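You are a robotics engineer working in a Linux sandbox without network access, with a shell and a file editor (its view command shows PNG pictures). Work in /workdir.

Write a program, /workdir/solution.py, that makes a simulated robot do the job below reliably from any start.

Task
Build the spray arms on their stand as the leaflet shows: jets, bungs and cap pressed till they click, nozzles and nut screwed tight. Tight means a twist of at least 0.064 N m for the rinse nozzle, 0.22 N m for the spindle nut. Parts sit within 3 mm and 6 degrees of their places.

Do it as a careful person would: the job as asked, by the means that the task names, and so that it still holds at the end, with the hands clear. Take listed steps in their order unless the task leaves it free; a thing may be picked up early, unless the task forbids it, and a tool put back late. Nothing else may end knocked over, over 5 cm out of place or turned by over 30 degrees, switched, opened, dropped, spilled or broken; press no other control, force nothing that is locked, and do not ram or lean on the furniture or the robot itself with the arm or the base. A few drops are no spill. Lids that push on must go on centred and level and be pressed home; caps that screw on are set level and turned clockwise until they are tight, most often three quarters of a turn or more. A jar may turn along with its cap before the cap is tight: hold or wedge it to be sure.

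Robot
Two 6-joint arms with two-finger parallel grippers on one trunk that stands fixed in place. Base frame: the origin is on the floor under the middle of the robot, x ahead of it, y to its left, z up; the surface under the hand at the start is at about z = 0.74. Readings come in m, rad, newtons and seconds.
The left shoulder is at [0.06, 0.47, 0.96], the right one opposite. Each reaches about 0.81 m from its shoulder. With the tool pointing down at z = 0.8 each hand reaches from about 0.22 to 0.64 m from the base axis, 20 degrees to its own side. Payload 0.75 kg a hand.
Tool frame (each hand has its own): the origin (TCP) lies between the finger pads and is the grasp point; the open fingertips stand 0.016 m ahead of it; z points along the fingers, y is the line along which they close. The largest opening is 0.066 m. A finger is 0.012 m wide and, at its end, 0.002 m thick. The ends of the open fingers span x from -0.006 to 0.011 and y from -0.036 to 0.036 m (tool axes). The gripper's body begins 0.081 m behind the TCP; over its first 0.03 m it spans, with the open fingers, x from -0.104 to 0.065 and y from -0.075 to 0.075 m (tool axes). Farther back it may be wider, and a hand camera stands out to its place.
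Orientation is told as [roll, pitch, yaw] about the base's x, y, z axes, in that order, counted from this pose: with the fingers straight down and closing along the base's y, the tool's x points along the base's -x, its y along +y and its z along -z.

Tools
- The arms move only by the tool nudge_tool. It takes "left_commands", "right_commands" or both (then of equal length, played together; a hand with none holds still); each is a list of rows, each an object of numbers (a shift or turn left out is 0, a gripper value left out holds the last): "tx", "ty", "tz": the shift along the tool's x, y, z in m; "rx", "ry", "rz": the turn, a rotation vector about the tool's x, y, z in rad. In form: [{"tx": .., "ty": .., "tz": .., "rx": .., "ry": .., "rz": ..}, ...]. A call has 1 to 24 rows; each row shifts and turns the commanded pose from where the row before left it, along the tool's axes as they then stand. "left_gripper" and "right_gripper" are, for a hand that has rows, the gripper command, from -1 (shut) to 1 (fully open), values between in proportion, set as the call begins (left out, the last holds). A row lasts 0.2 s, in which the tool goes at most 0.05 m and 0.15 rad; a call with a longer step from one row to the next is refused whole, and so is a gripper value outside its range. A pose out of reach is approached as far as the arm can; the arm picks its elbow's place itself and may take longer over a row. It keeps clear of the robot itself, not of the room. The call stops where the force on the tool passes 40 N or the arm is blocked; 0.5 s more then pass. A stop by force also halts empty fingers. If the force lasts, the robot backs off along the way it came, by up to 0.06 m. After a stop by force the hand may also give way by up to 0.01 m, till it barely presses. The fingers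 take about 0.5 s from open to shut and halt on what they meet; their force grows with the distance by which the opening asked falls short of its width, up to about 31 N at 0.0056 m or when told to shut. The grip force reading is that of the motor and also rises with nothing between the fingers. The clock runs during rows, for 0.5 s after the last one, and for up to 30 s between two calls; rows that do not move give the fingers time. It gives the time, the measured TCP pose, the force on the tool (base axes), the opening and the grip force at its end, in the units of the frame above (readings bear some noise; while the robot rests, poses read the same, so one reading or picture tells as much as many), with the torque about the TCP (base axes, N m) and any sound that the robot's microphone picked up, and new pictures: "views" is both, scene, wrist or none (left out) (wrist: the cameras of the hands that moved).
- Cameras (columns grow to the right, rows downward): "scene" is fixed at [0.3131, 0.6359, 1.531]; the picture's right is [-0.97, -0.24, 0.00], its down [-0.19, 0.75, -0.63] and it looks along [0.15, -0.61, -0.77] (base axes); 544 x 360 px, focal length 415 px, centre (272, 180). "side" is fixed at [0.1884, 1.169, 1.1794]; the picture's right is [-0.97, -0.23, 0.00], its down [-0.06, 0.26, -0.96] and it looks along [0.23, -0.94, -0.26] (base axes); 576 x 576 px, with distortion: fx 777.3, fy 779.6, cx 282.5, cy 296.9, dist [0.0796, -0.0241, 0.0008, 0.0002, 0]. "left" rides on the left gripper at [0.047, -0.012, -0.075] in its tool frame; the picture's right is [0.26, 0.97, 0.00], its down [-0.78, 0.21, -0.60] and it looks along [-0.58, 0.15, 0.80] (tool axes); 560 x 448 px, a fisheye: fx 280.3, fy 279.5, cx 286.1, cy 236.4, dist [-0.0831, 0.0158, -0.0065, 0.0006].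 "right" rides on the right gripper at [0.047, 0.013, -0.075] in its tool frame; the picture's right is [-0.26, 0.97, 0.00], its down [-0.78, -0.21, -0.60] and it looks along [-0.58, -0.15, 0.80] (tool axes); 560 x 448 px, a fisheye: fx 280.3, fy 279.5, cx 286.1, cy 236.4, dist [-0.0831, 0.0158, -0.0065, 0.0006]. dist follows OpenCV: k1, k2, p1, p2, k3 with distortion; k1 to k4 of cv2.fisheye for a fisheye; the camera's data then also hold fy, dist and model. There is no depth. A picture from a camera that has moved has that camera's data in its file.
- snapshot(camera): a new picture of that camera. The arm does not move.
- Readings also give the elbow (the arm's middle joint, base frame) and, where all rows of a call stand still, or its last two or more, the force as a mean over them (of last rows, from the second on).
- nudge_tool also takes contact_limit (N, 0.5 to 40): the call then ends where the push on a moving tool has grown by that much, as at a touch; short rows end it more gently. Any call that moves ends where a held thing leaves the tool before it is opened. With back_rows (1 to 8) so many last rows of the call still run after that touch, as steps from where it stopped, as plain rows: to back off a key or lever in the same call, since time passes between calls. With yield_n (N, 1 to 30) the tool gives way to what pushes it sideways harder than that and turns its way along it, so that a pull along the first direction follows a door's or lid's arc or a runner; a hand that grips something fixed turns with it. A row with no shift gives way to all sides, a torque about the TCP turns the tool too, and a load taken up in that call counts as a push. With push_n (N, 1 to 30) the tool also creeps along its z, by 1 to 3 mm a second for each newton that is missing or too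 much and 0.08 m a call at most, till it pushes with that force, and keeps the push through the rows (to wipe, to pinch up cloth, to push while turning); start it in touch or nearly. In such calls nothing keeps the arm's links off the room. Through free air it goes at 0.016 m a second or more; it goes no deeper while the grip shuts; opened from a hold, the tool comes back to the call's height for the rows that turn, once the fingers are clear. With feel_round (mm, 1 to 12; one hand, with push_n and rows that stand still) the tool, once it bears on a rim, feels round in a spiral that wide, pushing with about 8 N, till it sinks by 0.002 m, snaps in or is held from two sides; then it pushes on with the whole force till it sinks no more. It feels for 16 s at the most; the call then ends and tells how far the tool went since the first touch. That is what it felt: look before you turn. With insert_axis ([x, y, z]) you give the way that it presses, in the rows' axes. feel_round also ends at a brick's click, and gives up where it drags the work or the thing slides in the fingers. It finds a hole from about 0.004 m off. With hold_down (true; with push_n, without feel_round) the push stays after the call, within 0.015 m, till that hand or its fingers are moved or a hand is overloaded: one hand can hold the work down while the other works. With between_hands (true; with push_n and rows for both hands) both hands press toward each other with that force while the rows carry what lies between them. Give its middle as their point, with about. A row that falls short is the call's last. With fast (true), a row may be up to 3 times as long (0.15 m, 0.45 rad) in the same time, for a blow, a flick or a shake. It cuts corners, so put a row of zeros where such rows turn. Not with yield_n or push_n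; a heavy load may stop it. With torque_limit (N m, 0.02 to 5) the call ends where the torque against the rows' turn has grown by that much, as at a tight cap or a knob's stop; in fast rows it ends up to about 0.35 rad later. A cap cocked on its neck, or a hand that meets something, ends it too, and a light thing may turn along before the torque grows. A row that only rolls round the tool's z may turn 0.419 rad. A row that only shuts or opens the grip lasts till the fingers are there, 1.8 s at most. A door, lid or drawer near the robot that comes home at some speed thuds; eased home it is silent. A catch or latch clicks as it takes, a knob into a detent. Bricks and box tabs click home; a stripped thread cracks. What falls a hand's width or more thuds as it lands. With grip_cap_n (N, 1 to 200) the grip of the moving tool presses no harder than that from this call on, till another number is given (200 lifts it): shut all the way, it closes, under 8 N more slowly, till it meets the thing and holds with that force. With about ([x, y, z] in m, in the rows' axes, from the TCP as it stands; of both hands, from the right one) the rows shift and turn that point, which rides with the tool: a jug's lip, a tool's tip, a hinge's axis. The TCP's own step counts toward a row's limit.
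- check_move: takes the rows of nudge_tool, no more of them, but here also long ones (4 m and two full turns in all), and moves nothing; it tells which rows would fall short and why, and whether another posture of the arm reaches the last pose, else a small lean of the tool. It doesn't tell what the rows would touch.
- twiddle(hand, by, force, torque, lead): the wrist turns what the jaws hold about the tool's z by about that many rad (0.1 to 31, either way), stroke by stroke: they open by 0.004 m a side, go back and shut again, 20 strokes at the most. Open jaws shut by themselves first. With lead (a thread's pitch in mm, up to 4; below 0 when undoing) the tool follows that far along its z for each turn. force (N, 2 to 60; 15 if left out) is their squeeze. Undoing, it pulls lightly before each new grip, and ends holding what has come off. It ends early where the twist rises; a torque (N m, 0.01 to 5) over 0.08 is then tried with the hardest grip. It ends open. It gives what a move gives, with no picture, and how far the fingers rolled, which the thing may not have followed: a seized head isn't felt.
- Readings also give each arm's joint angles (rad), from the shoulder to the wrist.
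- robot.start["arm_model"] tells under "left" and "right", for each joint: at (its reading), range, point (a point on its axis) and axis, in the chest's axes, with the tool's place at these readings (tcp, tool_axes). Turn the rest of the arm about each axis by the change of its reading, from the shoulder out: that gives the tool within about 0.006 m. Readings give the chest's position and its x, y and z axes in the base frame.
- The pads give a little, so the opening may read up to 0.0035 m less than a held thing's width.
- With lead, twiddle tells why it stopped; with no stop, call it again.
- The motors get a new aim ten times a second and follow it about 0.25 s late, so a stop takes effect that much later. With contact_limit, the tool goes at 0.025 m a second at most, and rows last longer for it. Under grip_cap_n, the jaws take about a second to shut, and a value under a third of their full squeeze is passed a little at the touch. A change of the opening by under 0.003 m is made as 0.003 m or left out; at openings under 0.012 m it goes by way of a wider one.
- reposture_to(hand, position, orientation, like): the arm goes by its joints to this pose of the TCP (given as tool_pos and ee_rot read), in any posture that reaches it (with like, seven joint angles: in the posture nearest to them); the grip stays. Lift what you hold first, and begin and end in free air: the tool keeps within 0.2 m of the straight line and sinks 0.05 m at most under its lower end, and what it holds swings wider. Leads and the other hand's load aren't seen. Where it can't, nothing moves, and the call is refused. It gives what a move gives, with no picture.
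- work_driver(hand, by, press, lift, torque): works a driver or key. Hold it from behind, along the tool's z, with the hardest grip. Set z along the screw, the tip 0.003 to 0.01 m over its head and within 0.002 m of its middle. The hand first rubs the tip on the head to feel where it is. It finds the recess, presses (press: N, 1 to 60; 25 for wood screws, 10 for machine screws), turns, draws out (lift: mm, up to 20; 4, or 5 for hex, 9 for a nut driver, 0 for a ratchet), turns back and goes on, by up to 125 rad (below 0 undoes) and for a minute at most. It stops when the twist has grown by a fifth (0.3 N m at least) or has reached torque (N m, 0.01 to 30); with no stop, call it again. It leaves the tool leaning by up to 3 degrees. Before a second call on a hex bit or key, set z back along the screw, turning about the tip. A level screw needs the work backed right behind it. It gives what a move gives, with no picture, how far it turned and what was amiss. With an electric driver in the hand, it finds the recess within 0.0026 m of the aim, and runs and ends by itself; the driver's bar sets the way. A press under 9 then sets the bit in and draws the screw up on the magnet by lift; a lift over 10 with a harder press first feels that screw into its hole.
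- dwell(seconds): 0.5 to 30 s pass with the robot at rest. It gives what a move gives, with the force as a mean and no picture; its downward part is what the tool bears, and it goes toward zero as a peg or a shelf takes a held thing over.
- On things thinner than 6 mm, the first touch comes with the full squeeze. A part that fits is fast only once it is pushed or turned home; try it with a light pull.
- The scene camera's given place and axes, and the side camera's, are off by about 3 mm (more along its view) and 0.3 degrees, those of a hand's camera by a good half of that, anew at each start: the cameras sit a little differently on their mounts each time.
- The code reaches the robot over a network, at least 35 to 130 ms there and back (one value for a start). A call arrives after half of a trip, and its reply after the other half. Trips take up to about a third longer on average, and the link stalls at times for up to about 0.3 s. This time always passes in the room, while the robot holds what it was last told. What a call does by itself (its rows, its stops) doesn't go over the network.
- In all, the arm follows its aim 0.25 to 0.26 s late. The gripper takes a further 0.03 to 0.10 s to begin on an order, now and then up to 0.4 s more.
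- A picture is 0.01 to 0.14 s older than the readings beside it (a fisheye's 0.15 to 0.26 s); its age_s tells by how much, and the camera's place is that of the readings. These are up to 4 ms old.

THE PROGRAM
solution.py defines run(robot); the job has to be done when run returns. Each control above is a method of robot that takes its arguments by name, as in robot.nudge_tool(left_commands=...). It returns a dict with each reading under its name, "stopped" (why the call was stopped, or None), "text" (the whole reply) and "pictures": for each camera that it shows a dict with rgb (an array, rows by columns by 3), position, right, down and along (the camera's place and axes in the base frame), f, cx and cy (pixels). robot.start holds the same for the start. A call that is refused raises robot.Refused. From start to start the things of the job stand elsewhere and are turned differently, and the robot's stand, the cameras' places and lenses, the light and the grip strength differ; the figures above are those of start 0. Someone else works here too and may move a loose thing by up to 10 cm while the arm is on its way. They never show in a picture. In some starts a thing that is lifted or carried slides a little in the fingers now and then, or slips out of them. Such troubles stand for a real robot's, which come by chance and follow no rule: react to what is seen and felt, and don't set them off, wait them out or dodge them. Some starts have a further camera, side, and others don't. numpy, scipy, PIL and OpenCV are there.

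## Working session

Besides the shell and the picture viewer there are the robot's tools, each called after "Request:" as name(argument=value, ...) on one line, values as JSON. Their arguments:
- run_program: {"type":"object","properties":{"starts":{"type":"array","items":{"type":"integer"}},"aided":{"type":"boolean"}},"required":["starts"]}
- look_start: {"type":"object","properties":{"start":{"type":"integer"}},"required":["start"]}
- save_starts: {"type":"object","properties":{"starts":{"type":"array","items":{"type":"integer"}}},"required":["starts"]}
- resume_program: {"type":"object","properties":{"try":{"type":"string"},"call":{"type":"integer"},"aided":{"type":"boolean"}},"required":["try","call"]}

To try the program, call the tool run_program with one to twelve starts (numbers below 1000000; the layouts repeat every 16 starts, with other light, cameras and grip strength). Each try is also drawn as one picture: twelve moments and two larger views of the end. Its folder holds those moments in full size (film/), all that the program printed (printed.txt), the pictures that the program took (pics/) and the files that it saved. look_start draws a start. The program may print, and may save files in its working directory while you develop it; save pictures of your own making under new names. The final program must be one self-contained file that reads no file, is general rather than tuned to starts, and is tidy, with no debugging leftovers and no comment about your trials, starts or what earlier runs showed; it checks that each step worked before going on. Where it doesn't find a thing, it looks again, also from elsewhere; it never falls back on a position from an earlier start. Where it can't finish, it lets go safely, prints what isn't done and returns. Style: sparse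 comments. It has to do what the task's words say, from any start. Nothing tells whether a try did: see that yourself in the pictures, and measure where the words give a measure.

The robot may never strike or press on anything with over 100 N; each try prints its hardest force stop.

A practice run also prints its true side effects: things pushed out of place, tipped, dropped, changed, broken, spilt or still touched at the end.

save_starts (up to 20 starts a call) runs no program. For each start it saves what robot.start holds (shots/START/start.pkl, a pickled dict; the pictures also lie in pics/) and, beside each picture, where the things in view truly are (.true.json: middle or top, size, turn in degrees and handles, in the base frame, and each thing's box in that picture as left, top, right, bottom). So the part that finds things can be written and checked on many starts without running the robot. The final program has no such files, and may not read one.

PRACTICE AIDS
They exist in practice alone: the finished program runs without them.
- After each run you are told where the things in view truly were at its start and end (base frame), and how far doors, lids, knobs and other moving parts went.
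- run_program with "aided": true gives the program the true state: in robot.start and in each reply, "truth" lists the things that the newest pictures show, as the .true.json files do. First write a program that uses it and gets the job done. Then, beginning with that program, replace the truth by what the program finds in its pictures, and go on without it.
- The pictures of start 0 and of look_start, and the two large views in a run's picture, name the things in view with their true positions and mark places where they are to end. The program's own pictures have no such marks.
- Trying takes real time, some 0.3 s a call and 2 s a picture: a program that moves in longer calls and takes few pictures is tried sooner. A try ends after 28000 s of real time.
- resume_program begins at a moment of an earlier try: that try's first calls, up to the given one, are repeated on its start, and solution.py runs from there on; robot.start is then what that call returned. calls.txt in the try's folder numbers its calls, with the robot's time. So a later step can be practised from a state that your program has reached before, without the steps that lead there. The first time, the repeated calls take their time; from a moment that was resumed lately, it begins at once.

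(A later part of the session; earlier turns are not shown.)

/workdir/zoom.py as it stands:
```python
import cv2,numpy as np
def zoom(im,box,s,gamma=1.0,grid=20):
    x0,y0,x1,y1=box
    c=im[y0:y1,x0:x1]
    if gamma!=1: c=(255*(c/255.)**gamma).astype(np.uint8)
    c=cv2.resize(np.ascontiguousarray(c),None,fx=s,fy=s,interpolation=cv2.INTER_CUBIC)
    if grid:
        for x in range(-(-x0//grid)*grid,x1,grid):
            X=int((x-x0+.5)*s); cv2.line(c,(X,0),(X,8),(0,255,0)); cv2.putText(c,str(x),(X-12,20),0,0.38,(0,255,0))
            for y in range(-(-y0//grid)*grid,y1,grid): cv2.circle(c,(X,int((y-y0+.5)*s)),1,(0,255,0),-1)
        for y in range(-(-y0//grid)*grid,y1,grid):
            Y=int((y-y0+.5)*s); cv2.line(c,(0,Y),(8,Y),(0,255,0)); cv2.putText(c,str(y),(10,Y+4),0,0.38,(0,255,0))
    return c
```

```bash
cd /workdir && cat exp/common.py exp/tools.py exp/e3.py dev.py build.py
```

```text
import pickle,time
np.set_printoptions(precision=2,suppress=True,linewidth=200)
SHOTS=[]
LOG=open('log.txt','w')
def say(*a):
    print(*a,file=LOG,flush=True)
def keep(a,tag=''):
    p=a.reply['pictures'][a.side]
    SHOTS.append(dict(tag=tag,side=a.side,q=a.q.copy(),opening=a.opening,mount=a.mount.copy(),T=a.pose@a.mount,pic={k:p[k] for k in('rgb','dist','f','fy','cx','cy')},truth=a.reply.get('truth')))
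def tool_at(p,yaw,tilt=0.0,toward=None):
    toward=yaw if toward is None else toward
    return frame(p,turn(np.cross(along(toward),EZ)*tilt)@turn(EZ*yaw)@DOWN)
def true_of(reply,name):
    return [t for t in reply['truth'] if name in t['name']]
def calibrate(robot,n=8):
    arms=[Arm(robot,s) for s in('left','right')]
    t=true_of(robot.start,'stand')[0]
    cal=Calibration(arms,flat(*t['centre'][:2],TABLE,t['yaw']*DEG)); cal.spread[24:]=[.002,.002,.02]; cal.cov=np.diag(cal.spread**2)
    shape=stand_shape(); rng=np.random.default_rng(1)
    for a,sg in zip(arms,(1,-1)):
        eyes=[a.eye()]
        a.follow(a.arc(tool_at((0.33,sg*0.27,0.95),0)),opening=0.03,look=True,rest=4); eyes.append(a.eye())
        a.mount,share=fit_mount(eyes); say(a.side,'mount',share,gap(a.mount,eyes[0].mount)*1e3)
    for a,sg in zip(arms,(1,-1)):
        S=cal.stand[:3,3]; az=heading(S-a.chain.shoulder); k=0
        for back,side,z,yaw,tilt,toward in ((.1,0,.93,0,.1,0),(.08,.08,.90,.9,.25,.9),(.08,-.08,.90,-.9,.25,-.9),(.06,0,.9,0,.5,0),(.22,0,.9,1.2,-.2,0),(.2,.1,.88,-.5,.3,1.),(.2,-.1,.88,.5,.3,-1.),(.3,0,.86,-1.3,0,0))[:n]:
            for extra in np.arange(0,.3,.02):
                T=tool_at((S-along(az)*(back+extra)+along(az+np.pi/2)*side)*(1,1,0)+EZ*z,az+yaw,tilt,az+toward)
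                if a.chain.slack(a.joints(T))>0.03: break
            a.follow(a.arc(T),opening=0.066,look=True,rest=2); e=a.eye()
            f=Fit([Sight(e,shape,lambda x:inv(moved(e.T,x))@cal.stand)],cal.doubt(a)).search().refine()
            if f.share>0.55 and f.count>60: cal.add(a,moved(e.T,f.x),f.cov)
            say(a.side,'cal',round(f.share,2),f.count,f.x*1e3,a.offsets*1e3); keep(a,'cal')
        a.follow(a.arc(tool_at((0.33,sg*0.3,0.95),0)))
    say('misses',np.array(cal.misses),'stand',cal.x[24:]*[1e3,1e3,57.3],[gap(a.trim,np.eye(4))*1e3 for a in arms])
    for s in SHOTS:
        a=arms[s['side']=='right']; s['T']=a.pose_at(s['q'])@a.mount
    return arms,cal
PAD=np.array([3,0,10])*MM
def brief(r):
    return ' | '.join(l for l in r['text'].split('\n') if not l.startswith(('left_','right_','chest','left joints','right joints','truth')))[:700]
def state(a,tag):
    r=a.reply; h=a.side
    say(tag,'p',a.pose[:3,3]*1e3,'w %.1f g %.1f'%(a.opening*1e3,r[h+'_grip_force']),'F',r.get(h+'_mean force',r[h+'_contact_force']),'T',r[h+'_ft_torque'],brief(r))
class Lab:
    def __init__(s,robot,n):
        s.robot=robot; s.arms=[Arm(robot,h) for h in('left','right')]; s.L,s.R=s.arms
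        for a,c in zip(s.arms,pickle.load(open(f'/workdir/calib{n}.pkl','rb'))): a.offsets,a.trim,a.mount=c
        s.off=np.array({0:(-.002,.002,0),9:(.008,-.010,0),13:(.001,-.0015,0)}[n])
        s.base=stand_shape(); s.on={'stand':[],'wide':None,'narrow':None}; s.held=None
        t=true_of(robot.start,'stand')
        if t: s.stand=flat(*(t[0]['centre']+s.off)[:2],TABLE,t[0]['yaw']*DEG)
    def up(s,a,z,**k):
        T=a.pose; T[2,3]=max(T[2,3],z)
        while a.chain.slack(a.joints(T))<0 : T[:3,3]-=.005*unit((T[:3,3]-a.chain.shoulder)*(1,1,0))
        return T
    def go(s,a,T,z=.89,**k):
        U=s.up(a,z); V=T.copy(); V[2,3]=max(z,T[2,3]); path=[]
        if U[2,3]>a.pose[2,3]+.002: path+=a.line(U,.04)
        path+=a.arc(V,start=path[-1] if path else None)
        if V[2,3]>T[2,3]+.002: path+=a.line(T,.025,start=V)
        a.follow(path,**k)
    def park(s,a): s.go(a,tool_at((.3,.33 if a.side=='left' else -.33,.93),0))
    def see(s,a,spread=(.004,.015),tag='see'):
        e=a.eye(); keep(a,tag); items=[(s.base.with_parts(s.on['stand']),lambda x:np.eye(4))]
        if s.on['wide'] is not None: items.append((WIDE.shape.with_parts(s.on['wide']),lambda x:flat(x[6],x[7],.030,x[8])))
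        if s.on['narrow'] is not None: items.append((NARROW.shape.with_parts(s.on['narrow']),lambda x:flat(x[9],x[10],.068,x[11]+np.pi/2)))
        S=s.stand; W=lambda x:inv(moved(e.T,x[:6]))@S
        held=[(s.held[0].shape,inv(a.mount)@s.held[1])] if s.held else []
        sights=[Sight(e,sh,lambda x,l=l:W(x)@l(x),lambda x,sh=sh:[(o,W(x)@m(x)) for o,m in items if o is not sh]+held) for sh,l in items]
        f=Fit(sights,[spread[0]]*3+[spread[1]]*3+[.0005,.0005,.015]*2).search().refine()
        s.frames=[e.T@W(f.x)@l(f.x) for _,l in items]; F=s.frames[0]
        say('  see',round(f.share,2),f.count,f.x*1e3); s.stand=flat(*F[:2,3],TABLE,heading(F[:3,0]))
        return s.frames
    def find(s,a,kind,T,spread=(.004,.004,.0012,.01,.01,.01)):
        e=a.eye(); keep(a,kind.name); C=frame(EZ*kind.height/2)
        f=Fit([Sight(e,kind.shape,lambda x:inv(e.T)@moved(T@C,x)@inv(C))],spread).search().refine()
        say('  find',kind.name,round(f.share,2),f.count,f.x*1e3); return moved(T@C,f.x)@inv(C)
    def inhand(s,a,pitch=.06):
        kind,H=s.held; e=a.eye(); keep(a,'held '+kind.name); C=frame(EZ*kind.hold)
        f=Fit([Sight(e,kind.shape,lambda x:inv(a.mount)@moved(H@C,x)@inv(C))],[.002,.0007,.002,.015,pitch,.015]).search().refine()
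        s.held=(kind,moved(H@C,f.x)@inv(C)); say('  held',kind.name,round(f.share,2),f.count,f.x*1e3,'sd',np.sqrt(np.diag(f.cov))*1e3)
    def pick(s,a,kind,T,R,spread=(.004,.004,.0012,.01,.01,.01),force=31,hold=None,extra=.014):
        hold=hold or kind.hold
        G=lambda T:frame(apply(T,EZ*hold)-R@PAD,R)
        s.go(a,moved(G(T),np.r_[0,0,.03,0,0,0]),opening=min(kind.width+extra,.066),look=True,rest=2)
        T=s.find(a,kind,T,spread)
        if kind.length: R=turn(EZ*wrap(heading(T[:3,0])-heading(R[:,0]),np.pi))@R
        a.follow(a.line(G(T),.008)); say('  first',(apply(T,EZ*hold)-apply(a.pose,PAD))*1e3); m=a.settle(PAD,apply(T,EZ*hold),(.001,.001)); say('  settled',m*1e3)
        s.held=(kind,inv(a.pose)@T); a.grip(max(0,kind.width-force/31*.0056) if force<31 else 0); state(a,'gripped')
        s.held[1][1,3]-=apply(s.held[1],EZ*hold)[1]
        a.follow(a.line(moved(a.pose,np.r_[0,0,.03,0,0,0]),.008),look=True,rest=2); state(a,'lifted'); s.inhand(a)
    def hover(s,a,where,R,gap_=.012):
        kind,H=s.held; R=turn_between(R@H[:3,2],EZ)@R
        s.go(a,frame(where()+EZ*gap_-R@H[:3,3],R),z=.90,look=True,rest=2); s.inhand(a,.03); s.see(a)
    def lower(s,a,goal,tol=.0005,speed=.004):
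        kind,H=s.held; R=a.pose[:3,:3]; R=turn_between(R@H[:3,2],EZ)@R
        a.follow(a.line(frame(goal-R@H[:3,3],R),speed)); say('  first',(goal-apply(a.pose,H[:3,3]))*1e3)
        if tol: say('  settled',a.settle(H[:3,3],goal,(tol,.001))*1e3,a.reply['time'])
    def tip(s,a): return apply(a.pose,s.held[1][:3,3])
    def release(s,a,more=.008,z=.03,look=True):
        a.grip(min(s.held[0].width+more,.066)); state(a,'released'); s.held=None
        a.follow(a.line(s.up(a,a.pose[2,3]+z),.01),look=look,rest=2); state(a,'off')
        if look: keep(a,'after')
    def press(s,a,forces,point=PAD):
        base=a.aim.copy(); J=a.chain.jacobian(a.q+a.offsets,apply(a.pose,point))
        for F in forces:
            aim=base+J[2]*-F/a.STIFFNESS; a.send(split(a.chain,a.aim,[(a.aim+aim)/2,aim,aim,aim])); state(a,'press %g'%F)
    def drag(s,a,shift):
        a.follow(a.line(moved(a.pose,np.r_[shift,0,0,0]),.01),learn=False); state(a,'dragged')
def radial(a,p): return heading(np.array(p)-a.chain.shoulder)
def reach(a,p,least=0,point=PAD,yaw=0):
    for tilt in np.arange(least,1,.02):
        T=tool_at(p,radial(a,p)+yaw,tilt); T[:3,3]-=T[:3,:3]@point
        if a.chain.slack(a.joints(T))>.05: return T[:3,:3]
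def run(robot):
    s=Lab(robot,0); L,R=s.arms; P=lambda *p:frame(np.array(p)+s.off)
    try:
        s.park(L)
        top=apply(s.stand,(0,0,.122)); Rm=reach(R,top-EZ*.05)
        s.go(R,frame(top+EZ*.025-Rm@PAD,Rm),opening=.035,look=True,rest=2); F=s.see(R)[0]
        R.follow(R.line(frame(apply(F,(0,0,.07))-Rm@PAD,Rm),.015)); R.grip(0); state(R,'spindle')
        goal=apply(R.pose,PAD)+(-.085,.02,0)
        for k in range(4):
            miss=goal-apply(R.pose,PAD); say('miss',miss*1e3)
            if norm(miss[:2])<.006: break
            J=R.chain.jacobian(R.q); d=np.linalg.solve(J,np.r_[miss[:2],0,0,0,0]); n=int(norm(miss)/.01)+1
            R.send([R.aim+d*(i+1)/n for i in range(n)]+[R.aim+d]*2); state(R,'drag')
        R.follow([R.q]*2,learn=False); state(R,'relaxed'); p=apply(R.pose,PAD); s.stand[:2,3]=p[:2]
        R.grip(.035); R.follow(R.line(moved(R.pose,np.r_[0,0,.075,0,0,0])),look=True,rest=2); s.see(R,(.006,.06)); say('stand',s.stand[:2,3],heading(s.stand[:3,0])/DEG)
        # ring
        s.pick(R,RING,P(.44,-.268,.751),tool_at((0,0,0),.6)[:3,:3])
        s.hover(R,lambda:apply(s.stand,(0,0,.122)),tool_at((0,0,0),.8)[:3,:3]); F=s.frames[0]
        s.lower(R,apply(F,(0,0,.124))); s.lower(R,apply(F,(0,0,.10)),0); state(R,'ring in'); s.lower(R,apply(F,(0,0,.055)),0,.006); state(R,'ring down')
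        s.release(R,z=.08); s.on['stand'].append((RING.shape,(0,0,.022))); s.see(R); s.park(R)
        # wide arm
        s.pick(L,WIDE,P(.446,.291,.744),tool_at((0,0,0),0)[:3,:3],(.004,.004,.0012,.005,.005,.02))
        s.hover(L,lambda:apply(s.stand,(0,0,.122)),tool_at((0,0,0),heading(s.stand[:3,0]))[:3,:3]); F=s.frames[0]
        for k in range(2):
            H=s.held[1]; G=F@frame((0,0,.124))@inv(H); L.follow(L.line(G,.004)); say('  wide gap',gap(L.pose@H,G@H)*1e3)
        say('  settled',L.settle(H[:3,3],apply(F,(0,0,.124)))*1e3)
        for z in(.10,.06,.042,.029):
            L.follow(L.line(F@frame((0,0,z))@inv(H),.005),learn=False); state(L,'wide %g'%z); say('  gap',gap(L.pose@H,F@frame((0,0,z)))*1e3)
        s.release(L,z=.1); s.on['wide']=[]; s.see(L)
        # jets
        for src,x in(((.371,.179,.746),-.072),((.421,.179,.746),.104)):
            hole=lambda:apply(s.stand,(x,0,.048)); Rm=reach(L,hole()+EZ*.01); tilt=np.arccos(-Rm[2,2]); say('tilt',tilt/DEG)
            s.pick(L,JET,P(*src),tool_at((0,0,0),radial(L,src),tilt)[:3,:3])
            s.hover(L,hole,Rm); h=apply(s.frames[1],(x,0,.018))
            s.lower(L,h+EZ*.002)
            for k in range(2): L.creep(s.held[1][:3,3],-EZ*.004,3); say('  tip',(s.tip(L)-h)*1e3); state(L,'in')
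            s.press(L,(3,6,10,14,18,22,0),s.held[1][:3,3]); say('  tip',(s.tip(L)-h)*1e3)
            s.release(L); s.see(L); s.find(L,JET,s.frames[1]@frame((x,0,.012)),(.0005,.0005,.003,.03,.03,.01)); s.on['wide'].append((JET.shape,(x,0,.010)))
        s.park(L)
    finally:
        pickle.dump(SHOTS,open('shots.pkl','wb'))
import glob,pickle,time,sys
for _f in sorted(glob.glob('/workdir/src/[a-y]*.py')): exec(compile(open(_f).read(),_f,'exec'))
from mont import mont
from zoom import zoom
np.set_printoptions(precision=3,suppress=True,linewidth=200)
def tool_of(r,h): return frame(r[h+'_tool_pos'],Rotation.from_euler('xyz',r[h+'_ee_rot']).as_matrix()@DOWN)
def cam_of(p):
    U,_,V=np.linalg.svd(np.array([p['right'],p['down'],p['along']]).T); return frame(p['position'],U@V)
def eye_of(r,h):
    p=r['pictures'][h]; T=cam_of(p); e=Eye(p,inv(tool_of(r,h))@T,r[h+'_grip_width']); e.T=T; return e
def draw(fit,s=2,box=None,gamma=0.7,eye=None):
    eye=eye or fit.sights[0].eye
    im=eye.rgb[:,:,::-1].astype(np.uint8).copy()
    pts=[]
    for g in fit.sights:
        if g.eye is eye and g.select(fit.x):
            uv=g.pixels(fit.x); o,st=eye.crossings(uv,g.normal,2); hit=((np.abs(o)<1)&(st>5)).any(1); pts+=list(zip(uv,hit))
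    if box is None:
        U=np.array([p[0] for p in pts]) if pts else np.array([[0,0],[560,448]]); box=(*np.maximum(U.min(0)-15,0).astype(int),*np.minimum(U.max(0)+15,eye.size).astype(int))
    if s>20: s=s/max(box[2]-box[0],box[3]-box[1])
    im[(eye.room>0)&(eye.room<1.2)]=(255,128,0)
    c=zoom(im,box,s,gamma,0)
    for uv,hit in pts: cv2.circle(c,tuple(np.round((uv-box[:2]+.5)*s*4-2).astype(int)),4,(0,230,0) if hit else (0,0,255),-1,cv2.LINE_AA,2)
    return c
def bundle(shape_fn,G,free,fits,reaches=(4,3,3,2,2,1.5),which=0,gp=3.0):
    """refine geometry dict G (mm) over fits; sight `which` of each fit uses shape_fn(G)"""
    G=dict(G); n=len(free)
    for reach in reaches:
        sh=shape_fn(G); alt=[shape_fn({**G,k:G[k]+0.01}) for k in free]; data=[]
        for f in fits:
            ss=f.sights if which is None else [f.sights[which]]
            for s in ss: s.shape=sh
            f.refine((reach,))
            rows=[]
            for s in ss:
                if not s.select(f.x): continue
                T=s.pose(f.x); o=inv(T)[:3,3]; P0=sh.edges(o)[0]
                idx=np.array([np.argmin(norm(P0-p,axis=1)) for p in s.P])
                uv,J=s.slopes(f.x,f.steps); J=np.einsum('ij,ijk->ik',s.normal,J)
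                Jg=[]
                for a in alt:
                    Pa=a.edges(o)[0]
                    Jg.append(((s.eye.pixels(apply(T,Pa[idx]))-uv)*s.normal).sum(1)/0.01 if len(Pa)==len(P0) else np.zeros(len(idx)))
                rows.append((J,np.array(Jg).T,s.weight,*s.eye.crossings(uv,s.normal,reach)))
            if rows: data.append([np.concatenate(p) for p in zip(*rows)]+[np.linalg.inv(f.prior),np.zeros(len(f.x)),f.x.copy()])
        dg=np.zeros(n)
        for scale in np.geomspace(.7*reach,max(.2*reach,.45),5):
            H=np.eye(n)/gp**2; b=-dg/gp**2; keep=[];allr=[]
            for d in data:
                J,Jg,W,off,stg,I,dx,_=d; miss=off-(J@dx+Jg@dg)[:,None]; pick=(np.minimum(stg,60)/(1+(miss/scale)**2)).argmax(1); ar=np.arange(len(J))
                r=miss[ar,pick]; w=W*np.clip((stg[ar,pick]-3)/12,0,1)/(1+(r/scale)**2)**2
                A=np.linalg.inv(J.T@(J*w[:,None])+I); B=J.T@(Jg*w[:,None]); c=J.T@(w*r)-I@(d[7]+dx)
                H+=Jg.T@(Jg*w[:,None])-B.T@A@B; b+=Jg.T@(w*r)-B.T@A@c; keep.append((A,B,c)); allr.append(r)
            s_=np.linalg.solve(H,b); dg+=s_
            for d,(A,B,c) in zip(data,keep): d[6]=d[6]+A@(c-B@s_)
        for k,v in zip(free,dg): G[k]+=v
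        allr=np.concatenate(allr)
    print('median |r|',np.median(np.abs(allr)),'inl',np.mean(np.abs(allr)<1))
    print({k:round(float(v),2) for k,v in G.items()}); print('sd',{k:round(float(v),2) for k,v in zip(free,np.sqrt(np.diag(np.linalg.inv(H))))})
    return G
def shot_eye(s):
    e=Eye(s['pic'],s['mount'],s['opening']); e.T=s['T']; e.side=s['side']; return e
def load_shots(run,tag=None):
    return [s for s in pickle.load(open(f'/workdir/runs/{run}/shots.pkl','rb')) if tag is None or s['tag']==tag]
def rect(e,P,half,n=240,gamma=0.7):
    """pinhole-like crop round world point P, upright"""
    o=e.T[:3,3]; z=unit(P-o); x=unit(np.cross(z,EZ)); y=np.cross(z,x); g=np.linspace(-half,half,n)
    W=P+g[None,:,None]*x+g[:,None,None]*y; uv=e.project(W.reshape(-1,3)).reshape(n,n,2).astype(np.float32)
    im=cv2.remap(e.rgb,uv[...,0],uv[...,1],cv2.INTER_CUBIC)
    return (255*(np.clip(im,0,255)/255)**gamma).astype(np.uint8)[:,:,::-1].copy()
def ortho(eyes,z,x0,x1,y0,y1,res=0.0004,grid=0.02):
    xs=np.arange(x0,x1,res); ys=np.arange(y1,y0,-res); W=np.stack([*np.meshgrid(xs,ys),np.full((len(ys),len(xs)),z)],2).reshape(-1,3)
    best=np.full(len(W),-1.); out=np.zeros((len(W),3),np.float32)
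    for e in eyes:
        uv=e.project(W).reshape(len(ys),len(xs),2).astype(np.float32); d=e.T[:3,3]-W
        sc=(d[:,2]/norm(d,axis=1))*(cv2.remap(e.room,uv[...,0],uv[...,1],cv2.INTER_LINEAR).ravel()>4)*(apply(inv(e.T),W)[:,2]>0)
        c=cv2.remap(e.rgb,uv[...,0],uv[...,1],cv2.INTER_CUBIC).reshape(-1,3); m=sc>best; out[m]=c[m]; best[m]=sc[m]
    im=(255*(np.clip(out,0,255)/255)**.7).astype(np.uint8).reshape(len(ys),len(xs),3)[:,:,::-1].copy()
    if grid:
        for x in np.arange(np.ceil(x0/grid)*grid,x1,grid):
            cv2.putText(im,'%d'%round(x*1e3),(int((x-x0)/res)-12,10),0,.35,(0,255,0))
            for y in np.arange(np.ceil(y0/grid)*grid,y1,grid):
                cv2.circle(im,(int((x-x0)/res),int((y1-y)/res)),1,(0,255,0),-1); cv2.putText(im,'%d'%round(y*1e3),(0,int((y1-y)/res)+4),0,.35,(0,255,0))
    return im
import glob,sys
parts=[open(f).read().rstrip('\n')+'\n' for f in sorted(glob.glob('/workdir/src/[a-y]*.py'))]
parts+=[open(f).read() for f in sys.argv[1:]]
open('/workdir/solution.py','w').write('\n\n'.join(parts))
```

View /workdir/start0/pics/000_scene.png

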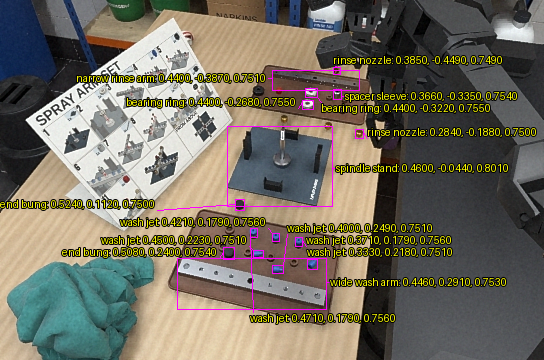

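```bash
cd /workdir && ls runs runs/008_start0 runs/008_start0/film; cat runs/008_start0/log.txt | cut -c1-400; cat tr.py
```

```text
runs:
002_start8
003_start0
004_start0
005_start0
005_start2
005_start9
006_start0
007_start0
007_start13
007_start9
008_start0

runs/008_start0:
calls.txt
film
film.png
log.txt
pics
printed.txt
shots.pkl
solution.py

runs/008_start0/film:
00_0s.png
01_5s.png
02_17s.png
03_24s.png
04_31s.png
05_37s.png
06_49s.png
07_55s.png
08_60s.png
09_65s.png
10_76s.png
11_81s.png
  see 0.87 440 [ 0.61 -0.95  1.35 -0.45  1.39  3.14  0.    0.    0.    0.    0.    0.  ]
spindle p [459.68 -39.72 817.48] w 11.8 g 30.9 F [-3.68, -4.37, 1.18] T [0.07, 0.09, -0.01] time: 8.7
miss [-85.  20.   0.]
drag p [395.32 -78.76 811.78] w 0.8 g 31.2 F [12.19, -2.95, 3.91] T [0.16, 0.34, -0.11] time: 11.5
miss [-20.7   59.02   5.72]
drag p [377.95 -36.77 811.08] w 0.4 g 30.9 F [3.25, -17.21, 1.5] T [0.44, 0.1, -0.23] time: 13.9
miss [-3.23 17.14  6.37]
drag p [372.04 -20.65 810.93] w 0.4 g 31.0 F [2.14, -19.15, 1.58] T [0.57, 0.09, -0.25] time: 15.3
miss [2.68 1.04 6.52]
relaxed p [372.1  -21.47 811.08] w 0.4 g 30.4 F [-5.0, -8.5, 0.9] T [0.17, -0.17, -0.01] time: 16.6
  see 0.52 240 [-11.39 -17.91   3.61 -31.26   3.1  167.39   0.     0.     0.     0.     0.     0.  ]
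stand [ 0.39 -0.01] -99.77108946408893
  find ring 0.93 67 [-0.67 -1.02 -1.57  0.6  -1.2   0.  ]
  first [ 2.27 -0.83 -0.36]
  settled [ 0.96  0.16 -0.52]
gripped p [ 439.55 -266.47  765.02] w 30.8 g 30.7 F [-2.25, -1.04, 0.71] T [0.03, 0.03, 0.0] time: 28.6
lifted p [ 438.72 -266.01  793.93] w 30.8 g 31.1 F [1.22, 0.78, -2.57] T [0.06, -0.06, 0.03] time: 30.6
  held ring 0.66 37 [ -0.13  -0.17   0.38  -2.97 -41.12  -0.05] sd [ 0.21  0.13  0.5  13.98 17.95 15.  ]
  held ring 0.84 48 [-0.34 -0.36  1.3   0.14 11.43  0.01] sd [ 0.21  0.13  0.47 12.81 14.6  15.  ]
  see 0.88 389 [ 1.59 -0.99  2.12 -1.68  1.71 13.43  0.    0.    0.    0.    0.    0.  ]
  first [0.28 0.66 4.48]
  settled [0.04 0.18 0.59] 37.5
  first [-0.14 -0.62 -2.69]
ring in p [387.01  -5.12 857.83] w 30.8 g 31.0 F [-0.6, 0.9, 0.7] T [-0.08, -0.01, -0.01] time: 39.5
  first [-0.78 -0.04 -2.92]
ring down p [387.74  -5.61 813.05] w 30.8 g 31.3 F [0.6, -0.6, 1.7] T [-0.11, 0.05, 0.0] time: 42.0
released p [387.5   -6.11 811.24] w 39.9 g 0.0 F [-0.9, -1.21, 1.06] T [-0.07, 0.06, 0.0] time: 43.0
off p [387.36  -5.4  888.9 ] w 39.9 g 0.0 F [0.03, 0.1, -1.42] T [0.08, -0.09, 0.0] time: 45.8
  see 0.85 436 [ 0.36  0.51  1.94 -1.73  0.95 -0.02  0.    0.    0.    0.    0.    0.  ]
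  find wide arm 0.97 190 [-2.27  1.42 -2.05 -0.73  0.19  6.8 ]
  first [1.69 3.32 0.63]
  settled [-0.04  0.6   0.89]
gripped p [444.8  294.8  762.04] w 31.9 g 30.8 F [2.29, -0.88, -0.18] T [-0.02, -0.19, -0.05] time: 57.7
lifted p [441.46 295.03 786.5 ] w 31.9 g 31.3 F [0.65, -0.28, -5.29] T [-0.01, -0.08, 0.0] time: 59.7
  held wide arm 0.97 170 [-0.07  0.02  0.24  5.46 -8.75 -1.9 ] sd [ 0.14  0.07  0.17 10.64  1.51  0.65]
  held wide arm 0.92 162 [-0.05  0.02  0.03  2.53  0.24  0.03] sd [ 0.12  0.07  0.15 10.91  1.56  0.73]
  see 0.88 242 [-0.52  0.67  0.73 -1.97  4.46  0.53  0.    0.    0.    0.    0.    0.  ]
  wide gap [ 0.08 -0.13 -8.42 15.19  9.57  5.08]
  wide gap [ -0.26   1.48 -12.36  17.41   7.1    8.57]
  settled [-1.34  0.22  2.36]
wide 0.1 p [386.24 -11.9  858.29] w 31.9 g 30.8 F [3.1, -4.6, -2.2] T [0.1, 0.03, 0.03] time: 76.4
  gap [-0.15 -0.98 -1.25  3.11  1.46  2.82]
wide 0.06 p [387.33 -13.52 848.01] w 31.9 g 30.7 F [-7.2, 10.3, 29.1] T [0.42, 0.37, 0.02] time: 78.8
  gap [  1.07  -3.15  28.42 -20.58 -14.44   8.29]
import json,glob
def truth(s):
    out={}
    for f in glob.glob(f'shots/{s}/pics/*.true.json'):
        for t in json.load(open(f))['things']:
            out[(t['name'],tuple(t['centre']))]=t
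    return [out[k] for k in sorted(out)]
if __name__=='__main__':
    for s in range(16):
        print('---',s)
        for t in truth(s):
            print('  ',t['name'],t['centre'],t['yaw'],t['tilt'],t['foot_top_z'], {k:v for k,v in t.items() if k not in('name','centre','yaw','tilt','foot_top_z','box','size')} or '')
```

View /workdir/runs/008_start0/film.png

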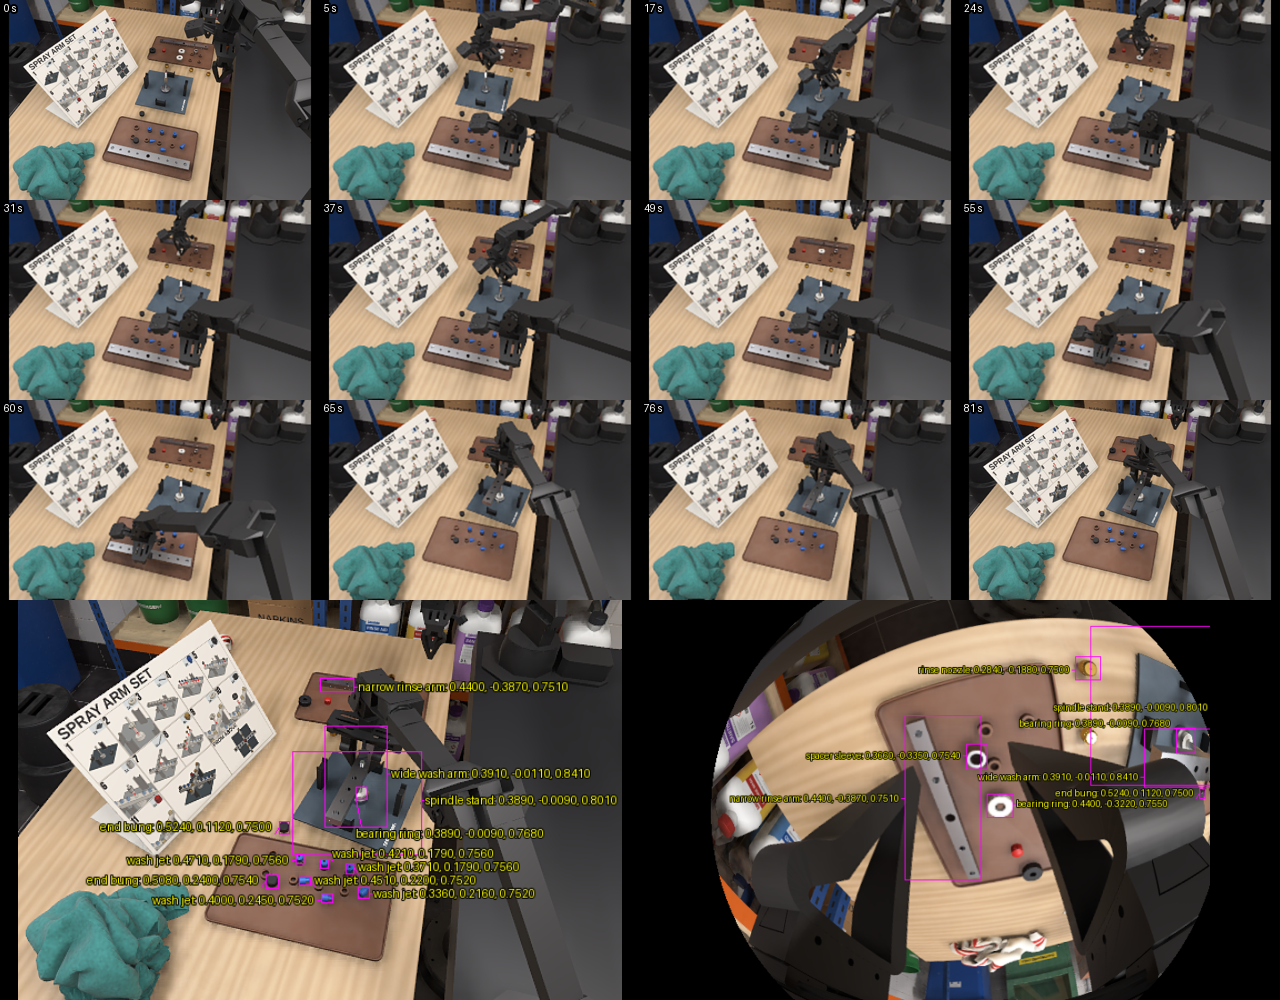

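```bash
cd /workdir && cat runs/008_start0/printed.txt | cut -c1-900; tail -8 runs/008_start0/calls.txt | cut -c1-300; python3 tr.py | cut -c1-110 | awk '/---/ || /jet|bung|nozzle|spacer/' | head -200
```

```text
Traceback (most recent call last):
  File "solution.py", line 861, in run
    L.follow(L.line(F@frame((0,0,z))@inv(H),.005),learn=False); state(L,'wide %g'%z); say('  gap',gap(L.pose@H,F@frame((0,0,z)))*1e3)
    ~~~~~~~~^^^^^^^^^^^^^^^^^^^^^^^^^^^^^^^^^^^^^^^^^^^^^^^^^^
  File "solution.py", line 494, in follow
    self.send(split(self.chain, self.aim, aims) + aims[-1:] * rest, **more)
    ~~~~~~~~~^^^^^^^^^^^^^^^^^^^^^^^^^^^^^^^^^^^^^^^^^^^^^^^^^^^^^^^^^^^^^^
  File "solution.py", line 483, in send
    raise Trouble(f"the {self.side} arm was stopped: {self.reply['stopped']}")
<run_path>.Trouble: the left arm was stopped: stopped in row 8 (left hand): the force on the tool passed its limit at 49 N (the readings are from after the stop); the commanded pose is now the measured one
35 71.0 s nudge_tool
36 71.9 s nudge_tool
37 73.0 s nudge_tool
38 74.0 s nudge_tool
39 74.8 s nudge_tool
40 76.4 s nudge_tool
41 78.8 s nudge_tool
42 81.0 s nudge_tool
--- 0
   end bung [0.508, 0.24, 0.754] -103.0 0 [0.744, 0.765] 
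   end bung [0.524, 0.112, 0.75] 56.0 0 [0.74, 0.761] 
   rinse nozzle [0.284, -0.188, 0.75] 81.0 0 [0.74, 0.761] 
   rinse nozzle [0.385, -0.449, 0.749] -178.0 90 [0.736, 0.762] 
   spacer sleeve [0.366, -0.335, 0.754] 13.0 0 [0.744, 0.764] 
   wash jet [0.333, 0.218, 0.751] -66.0 90 [0.744, 0.759] 
   wash jet [0.371, 0.179, 0.756] 90.0 0 [0.746, 0.767] 
   wash jet [0.4, 0.249, 0.751] -153.0 90 [0.744, 0.759] 
   wash jet [0.421, 0.179, 0.756] 90.0 0 [0.746, 0.767] 
   wash jet [0.45, 0.223, 0.751] -123.0 90 [0.744, 0.759] 
   wash jet [0.471, 0.179, 0.756] 90.0 0 [0.746, 0.767] 
--- 1
   end bung [0.62, 0.22, 0.756] 90.0 0 [0.746, 0.767] 
   end bung [0.62, 0.265, 0.756] 90.0 0 [0.746, 0.767] 
   rinse nozzle [0.442, -0.193, 0.754] -158.0 0 [0.744, 0.765] 
   rinse nozzle [0.507, -0.391, 0.75] 79.0 0 [0.74, 0.761] 
   spacer sleeve [0.422, -0.248, 0.754] -5.0 0 [0.744, 0.764] 
   wash jet [0.465, 0.22, 0.756] 90.0 0 [0.746, 0.767] 
   wash jet [0.465, 0.265, 0.756] 90.0 0 [0.746, 0.767] 
   wash jet [0.504, 0.432, 0.747] -124.0 90 [0.74, 0.755] 
   wash jet [0.515, 0.22, 0.756] 90.0 0 [0.746, 0.767] 
   wash jet [0.565, 0.22, 0.756] 90.0 0 [0.746, 0.767] 
   wash jet [0.565, 0.293, 0.751] -54.0 90 [0.744, 0.759] 
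--- 2
   end bung [0.52, 0.265, 0.756] 90.0 0 [0.746, 0.767] 
   end bung [0.625, 0.13, 0.75] -89.0 0 [0.74, 0.761] 
   rinse nozzle [0.334, -0.14, 0.75] 38.0 180 [0.74, 0.761] 
   rinse nozzle [0.413, -0.16, 0.749] 2.0 90 [0.738, 0.76] 
   spacer sleeve [0.5, -0.218, 0.754] 90.0 0 [0.744, 0.764] 
   wash jet [0.365, 0.22, 0.756] 90.0 0 [0.746, 0.767] 
   wash jet [0.365, 0.265, 0.756] 90.0 0 [0.746, 0.767] 
   wash jet [0.415, 0.22, 0.756] 90.0 0 [0.746, 0.767] 
   wash jet [0.415, 0.394, 0.747] -167.0 90 [0.74, 0.755] 
   wash jet [0.437, 0.264, 0.751] -62.0 90 [0.744, 0.759] 
   wash jet [0.465, 0.22, 0.756] 90.0 0 [0.746, 0.767] 
--- 3
   end bung [0.511, 0.211, 0.756] 87.0 0 [0.746, 0.767] 
   end bung [0.588, 0.091, 0.75] 110.0 0 [0.74, 0.761] 
   rinse nozzle [0.38, -0.214, 0.75] -160.0 0 [0.74, 0.761] 
   rinse nozzle [0.417, -0.423, 0.754] 136.0 0 [0.744, 0.765] 
   spacer sleeve [0.5, -0.268, 0.754] 90.0 0 [0.744, 0.764] 
   wash jet [0.354, 0.175, 0.756] 87.0 0 [0.746, 0.767] 
   wash jet [0.374, 0.326, 0.753] -70.0 102 [0.742, 0.764] 
   wash jet [0.403, 0.172, 0.756] 87.0 0 [0.746, 0.767] 
   wash jet [0.453, 0.169, 0.756] 87.0 0 [0.746, 0.767] 
   wash jet [0.456, 0.214, 0.756] 87.0 0 [0.746, 0.767] 
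   wash jet [0.474, 0.362, 0.747] 8.0 90 [0.739, 0.756] 
--- 4
   end bung [0.416, 0.282, 0.754] -81.0 0 [0.744, 0.765] 
   end bung [0.522, 0.133, 0.756] 90.0 0 [0.746, 0.767] 
   rinse nozzle [0.368, -0.264, 0.75] 175.0 0 [0.74, 0.761] 
   rinse nozzle [0.395, -0.336, 0.754] 169.0 0 [0.744, 0.765] 
   spacer sleeve [0.5, -0.318, 0.754] 90.0 0 [0.744, 0.764] 
   wash jet [0.336, 0.201, 0.751] 53.0 90 [0.743, 0.76] 
   wash jet [0.367, 0.133, 0.756] 90.0 0 [0.746, 0.767] 
   wash jet [0.417, 0.133, 0.756] 90.0 0 [0.746, 0.767] 
   wash jet [0.44, 0.194, 0.751] 95.0 90 [0.743, 0.76] 
   wash jet [0.467, 0.133, 0.756] 90.0 0 [0.746, 0.767] 
   wash jet [0.491, 0.191, 0.751] 137.0 90 [0.743, 0.76] 
--- 5
   end bung [0.516, 0.252, 0.756] 94.0 0 [0.746, 0.767] 
   end bung [0.52, 0.207, 0.756] 94.0 0 [0.746, 0.767] 
   rinse nozzle [0.369, -0.155, 0.749] -1.0 90 [0.736, 0.762] 
   rinse nozzle [0.476, -0.159, 0.749] 0.0 90 [0.738, 0.76] 
   spacer sleeve [0.321, -0.194, 0.754] -111.0 0 [0.744, 0.764] 
   wash jet [0.362, 0.266, 0.751] -24.0 90 [0.744, 0.759] 
   wash jet [0.365, 0.195, 0.756] 94.0 0 [0.746, 0.767] 
   wash jet [0.415, 0.199, 0.756] 94.0 0 [0.746, 0.767] 
   wash jet [0.421, 0.396, 0.747] 11.0 90 [0.739, 0.756] 
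   wash jet [0.429, 0.248, 0.751] 46.0 90 [0.744, 0.759] 
   wash jet [0.465, 0.203, 0.756] 94.0 0 [0.746, 0.767] 
--- 6
   end bung [0.511, 0.413, 0.751] -6.0 90 [0.739, 0.763] 
   end bung [0.582, 0.163, 0.75] 172.0 0 [0.74, 0.761] 
   rinse nozzle [0.39, -0.22, 0.756] 90.0 0 [0.746, 0.767] 
   rinse nozzle [0.561, -0.395, 0.75] 130.0 0 [0.74, 0.761] 
   spacer sleeve [0.55, -0.218, 0.754] 90.0 0 [0.744, 0.764] 
   wash jet [0.377, 0.246, 0.751] -37.0 90 [0.744, 0.759] 
   wash jet [0.415, 0.22, 0.756] 90.0 0 [0.746, 0.767] 
   wash jet [0.461, 0.405, 0.747] -148.0 90 [0.737, 0.758] 
   wash jet [0.465, 0.22, 0.756] 90.0 0 [0.746, 0.767] 
   wash jet [0.483, 0.4, 0.747] 83.0 90 [0.739, 0.756] 
   wash jet [0.515, 0.22, 0.756] 90.0 0 [0.746, 0.767] 
--- 7
   end bung [0.52, 0.215, 0.756] 90.0 0 [0.746, 0.767] 
   end bung [0.63, 0.093, 0.75] 41.0 0 [0.74, 0.761] 
   rinse nozzle [0.315, -0.297, 0.754] 128.0 0 [0.744, 0.765] 
   rinse nozzle [0.406, -0.197, 0.75] -8.0 0 [0.74, 0.761] 
   spacer sleeve [0.5, -0.214, 0.75] 0.0 0 [0.74, 0.76] 
   wash jet [0.365, 0.17, 0.756] 90.0 0 [0.746, 0.767] 
   wash jet [0.365, 0.215, 0.756] 90.0 0 [0.746, 0.767] 
   wash jet [0.415, 0.17, 0.756] 90.0 0 [0.746, 0.767] 
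   wash jet [0.465, 0.17, 0.756] 90.0 0 [0.746, 0.767] 
   wash jet [0.465, 0.215, 0.756] 90.0 0 [0.746, 0.767] 
   wash jet [0.48, 0.344, 0.747] 98.0 90 [0.74, 0.755] 
--- 8
   end bung [0.57, 0.27, 0.756] 90.0 0 [0.746, 0.767] 
   end bung [0.57, 0.315, 0.756] 90.0 0 [0.746, 0.767] 
   rinse nozzle [0.38, -0.19, 0.753] 21.0 90 [0.742, 0.764] 
   rinse nozzle [0.39, -0.247, 0.754] 106.0 0 [0.744, 0.765] 
   spacer sleeve [0.492, -0.097, 0.75] 133.0 0 [0.74, 0.76] 
   wash jet [0.415, 0.27, 0.756] 90.0 0 [0.746, 0.767] 
   wash jet [0.434, 0.324, 0.751] 3.0 90 [0.744, 0.759] 
   wash jet [0.465, 0.27, 0.756] 90.0 0 [0.746, 0.767] 
   wash jet [0.515, 0.27, 0.756] 90.0 0 [0.746, 0.767] 
   wash jet [0.532, 0.45, 0.75] 87.0 180 [0.74, 0.761] 
   wash jet [0.534, 0.327, 0.751] 114.0 90 [0.744, 0.759] 
--- 9
   end bung [0.52, 0.265, 0.756] 90.0 0 [0.746, 0.767] 
   end bung [0.527, 0.193, 0.754] -164.0 0 [0.744, 0.765] 
   rinse nozzle [0.395, -0.161, 0.75] -148.0 0 [0.74, 0.761] 
   rinse nozzle [0.401, -0.421, 0.75] 157.0 180 [0.74, 0.761] 
   spacer sleeve [0.504, -0.165, 0.75] -171.0 0 [0.74, 0.76] 
   wash jet [0.365, 0.22, 0.756] 90.0 0 [0.746, 0.767] 
   wash jet [0.415, 0.22, 0.756] 90.0 0 [0.746, 0.767] 
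   wash jet [0.415, 0.265, 0.756] 90.0 0 [0.746, 0.767] 
   wash jet [0.463, 0.292, 0.751] 8.0 90 [0.744, 0.759] 
   wash jet [0.465, 0.22, 0.756] 90.0 0 [0.746, 0.767] 
   wash jet [0.467, 0.394, 0.747] 14.0 90 [0.739, 0.756] 
--- 10
   end bung [0.514, 0.392, 0.75] -110.0 0 [0.74, 0.761] 
   end bung [0.653, 0.135, 0.75] -57.0 0 [0.74, 0.761] 
   rinse nozzle [0.475, -0.408, 0.749] 9.0 90 [0.738, 0.76] 
   rinse nozzle [0.485, -0.247, 0.754] -32.0 0 [0.744, 0.765] 
   spacer sleeve [0.567, -0.156, 0.75] 136.0 0 [0.74, 0.76] 
   wash jet [0.448, 0.293, 0.751] -49.0 90 [0.744, 0.759] 
   wash jet [0.465, 0.22, 0.756] 90.0 0 [0.746, 0.767] 
   wash jet [0.515, 0.22, 0.756] 90.0 0 [0.746, 0.767] 
   wash jet [0.515, 0.265, 0.756] 90.0 0 [0.746, 0.767] 
   wash jet [0.565, 0.22, 0.756] 90.0 0 [0.746, 0.767] 
   wash jet [0.596, 0.263, 0.751] -57.0 90 [0.744, 0.759] 
--- 11
   end bung [0.509, 0.23, 0.754] 4.0 0 [0.744, 0.765] 
   end bung [0.529, 0.108, 0.751] 172.0 90 [0.738, 0.764] 
   rinse nozzle [0.351, -0.25, 0.754] -87.0 0 [0.744, 0.765] 
   rinse nozzle [0.5, -0.199, 0.75] -44.0 0 [0.74, 0.761] 
   spacer sleeve [0.49, -0.274, 0.754] 140.0 0 [0.744, 0.764] 
   wash jet [0.34, 0.218, 0.751] -70.0 90 [0.744, 0.759] 
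   wash jet [0.381, 0.167, 0.756] 94.0 0 [0.746, 0.767] 
   wash jet [0.431, 0.171, 0.756] 94.0 0 [0.746, 0.767] 
   wash jet [0.437, 0.366, 0.747] 15.0 90 [0.739, 0.756] 
   wash jet [0.449, 0.21, 0.751] -28.0 90 [0.744, 0.759] 
   wash jet [0.48, 0.174, 0.756] 94.0 0 [0.746, 0.767] 
--- 12
   end bung [0.572, 0.116, 0.75] -17.0 0 [0.74, 0.761] 
   end bung [0.581, 0.246, 0.755] 159.0 90 [0.742, 0.768] 
   rinse nozzle [0.475, -0.195, 0.75] -157.0 0 [0.74, 0.761] 
   rinse nozzle [0.532, -0.245, 0.754] -121.0 0 [0.744, 0.765] 
   spacer sleeve [0.545, -0.185, 0.75] -85.0 0 [0.74, 0.76] 
   wash jet [0.415, 0.17, 0.756] 90.0 0 [0.746, 0.767] 
   wash jet [0.44, 0.342, 0.747] 41.0 90 [0.74, 0.755] 
   wash jet [0.445, 0.206, 0.751] -97.0 90 [0.743, 0.76] 
   wash jet [0.465, 0.17, 0.756] 90.0 0 [0.746, 0.767] 
   wash jet [0.515, 0.17, 0.756] 90.0 0 [0.746, 0.767] 
   wash jet [0.528, 0.244, 0.751] -5.0 90 [0.743, 0.76] 
--- 13
   end bung [0.519, 0.098, 0.75] 56.0 0 [0.74, 0.761] 
   end bung [0.52, 0.215, 0.756] 90.0 0 [0.746, 0.767] 
   rinse nozzle [0.36, -0.473, 0.75] 169.0 180 [0.74, 0.761] 
   rinse nozzle [0.395, -0.21, 0.75] -14.0 0 [0.74, 0.761] 
   spacer sleeve [0.327, -0.332, 0.754] -11.0 0 [0.744, 0.764] 
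   wash jet [0.358, 0.349, 0.75] 83.0 180 [0.74, 0.761] 
   wash jet [0.365, 0.17, 0.756] 90.0 0 [0.746, 0.767] 
   wash jet [0.365, 0.215, 0.756] 90.0 0 [0.746, 0.767] 
   wash jet [0.415, 0.17, 0.756] 90.0 0 [0.746, 0.767] 
   wash jet [0.465, 0.17, 0.756] 90.0 0 [0.746, 0.767] 
   wash jet [0.471, 0.356, 0.747] 100.0 90 [0.739, 0.756] 
--- 14
   end bung [0.509, 0.236, 0.754] -42.0 0 [0.744, 0.765] 
   end bung [0.518, 0.148, 0.754] 109.0 0 [0.744, 0.765] 
   rinse nozzle [0.33, -0.237, 0.754] 153.0 0 [0.744, 0.765] 
   rinse nozzle [0.474, -0.175, 0.75] -53.0 180 [0.74, 0.761] 
   spacer sleeve [0.5, -0.268, 0.754] 90.0 0 [0.744, 0.764] 
   wash jet [0.336, 0.21, 0.751] 5.0 90 [0.744, 0.759] 
   wash jet [0.37, 0.177, 0.756] 90.0 0 [0.746, 0.767] 
   wash jet [0.371, 0.222, 0.756] 90.0 0 [0.746, 0.767] 
   wash jet [0.402, 0.209, 0.751] 7.0 90 [0.744, 0.759] 
   wash jet [0.42, 0.177, 0.756] 90.0 0 [0.746, 0.767] 
   wash jet [0.47, 0.176, 0.756] 90.0 0 [0.746, 0.767] 
--- 15
   end bung [0.612, 0.304, 0.751] -175.0 90 [0.736, 0.766] 
   end bung [0.628, 0.098, 0.755] 60.0 10 [0.742, 0.768] 
   rinse nozzle [0.422, -0.336, 0.754] -124.0 0 [0.744, 0.765] 
   rinse nozzle [0.538, -0.251, 0.75] 33.0 0 [0.74, 0.761] 
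   spacer sleeve [0.6, -0.318, 0.754] 90.0 0 [0.744, 0.764] 
   wash jet [0.473, 0.107, 0.756] 94.0 0 [0.746, 0.767] 
   wash jet [0.519, 0.304, 0.747] 167.0 90 [0.739, 0.756] 
   wash jet [0.523, 0.11, 0.756] 94.0 0 [0.746, 0.767] 
   wash jet [0.557, 0.187, 0.751] 14.0 90 [0.744, 0.759] 
   wash jet [0.573, 0.114, 0.756] 94.0 0 [0.746, 0.767] 
   wash jet [0.617, 0.18, 0.751] 115.0 90 [0.743, 0.76] 
```

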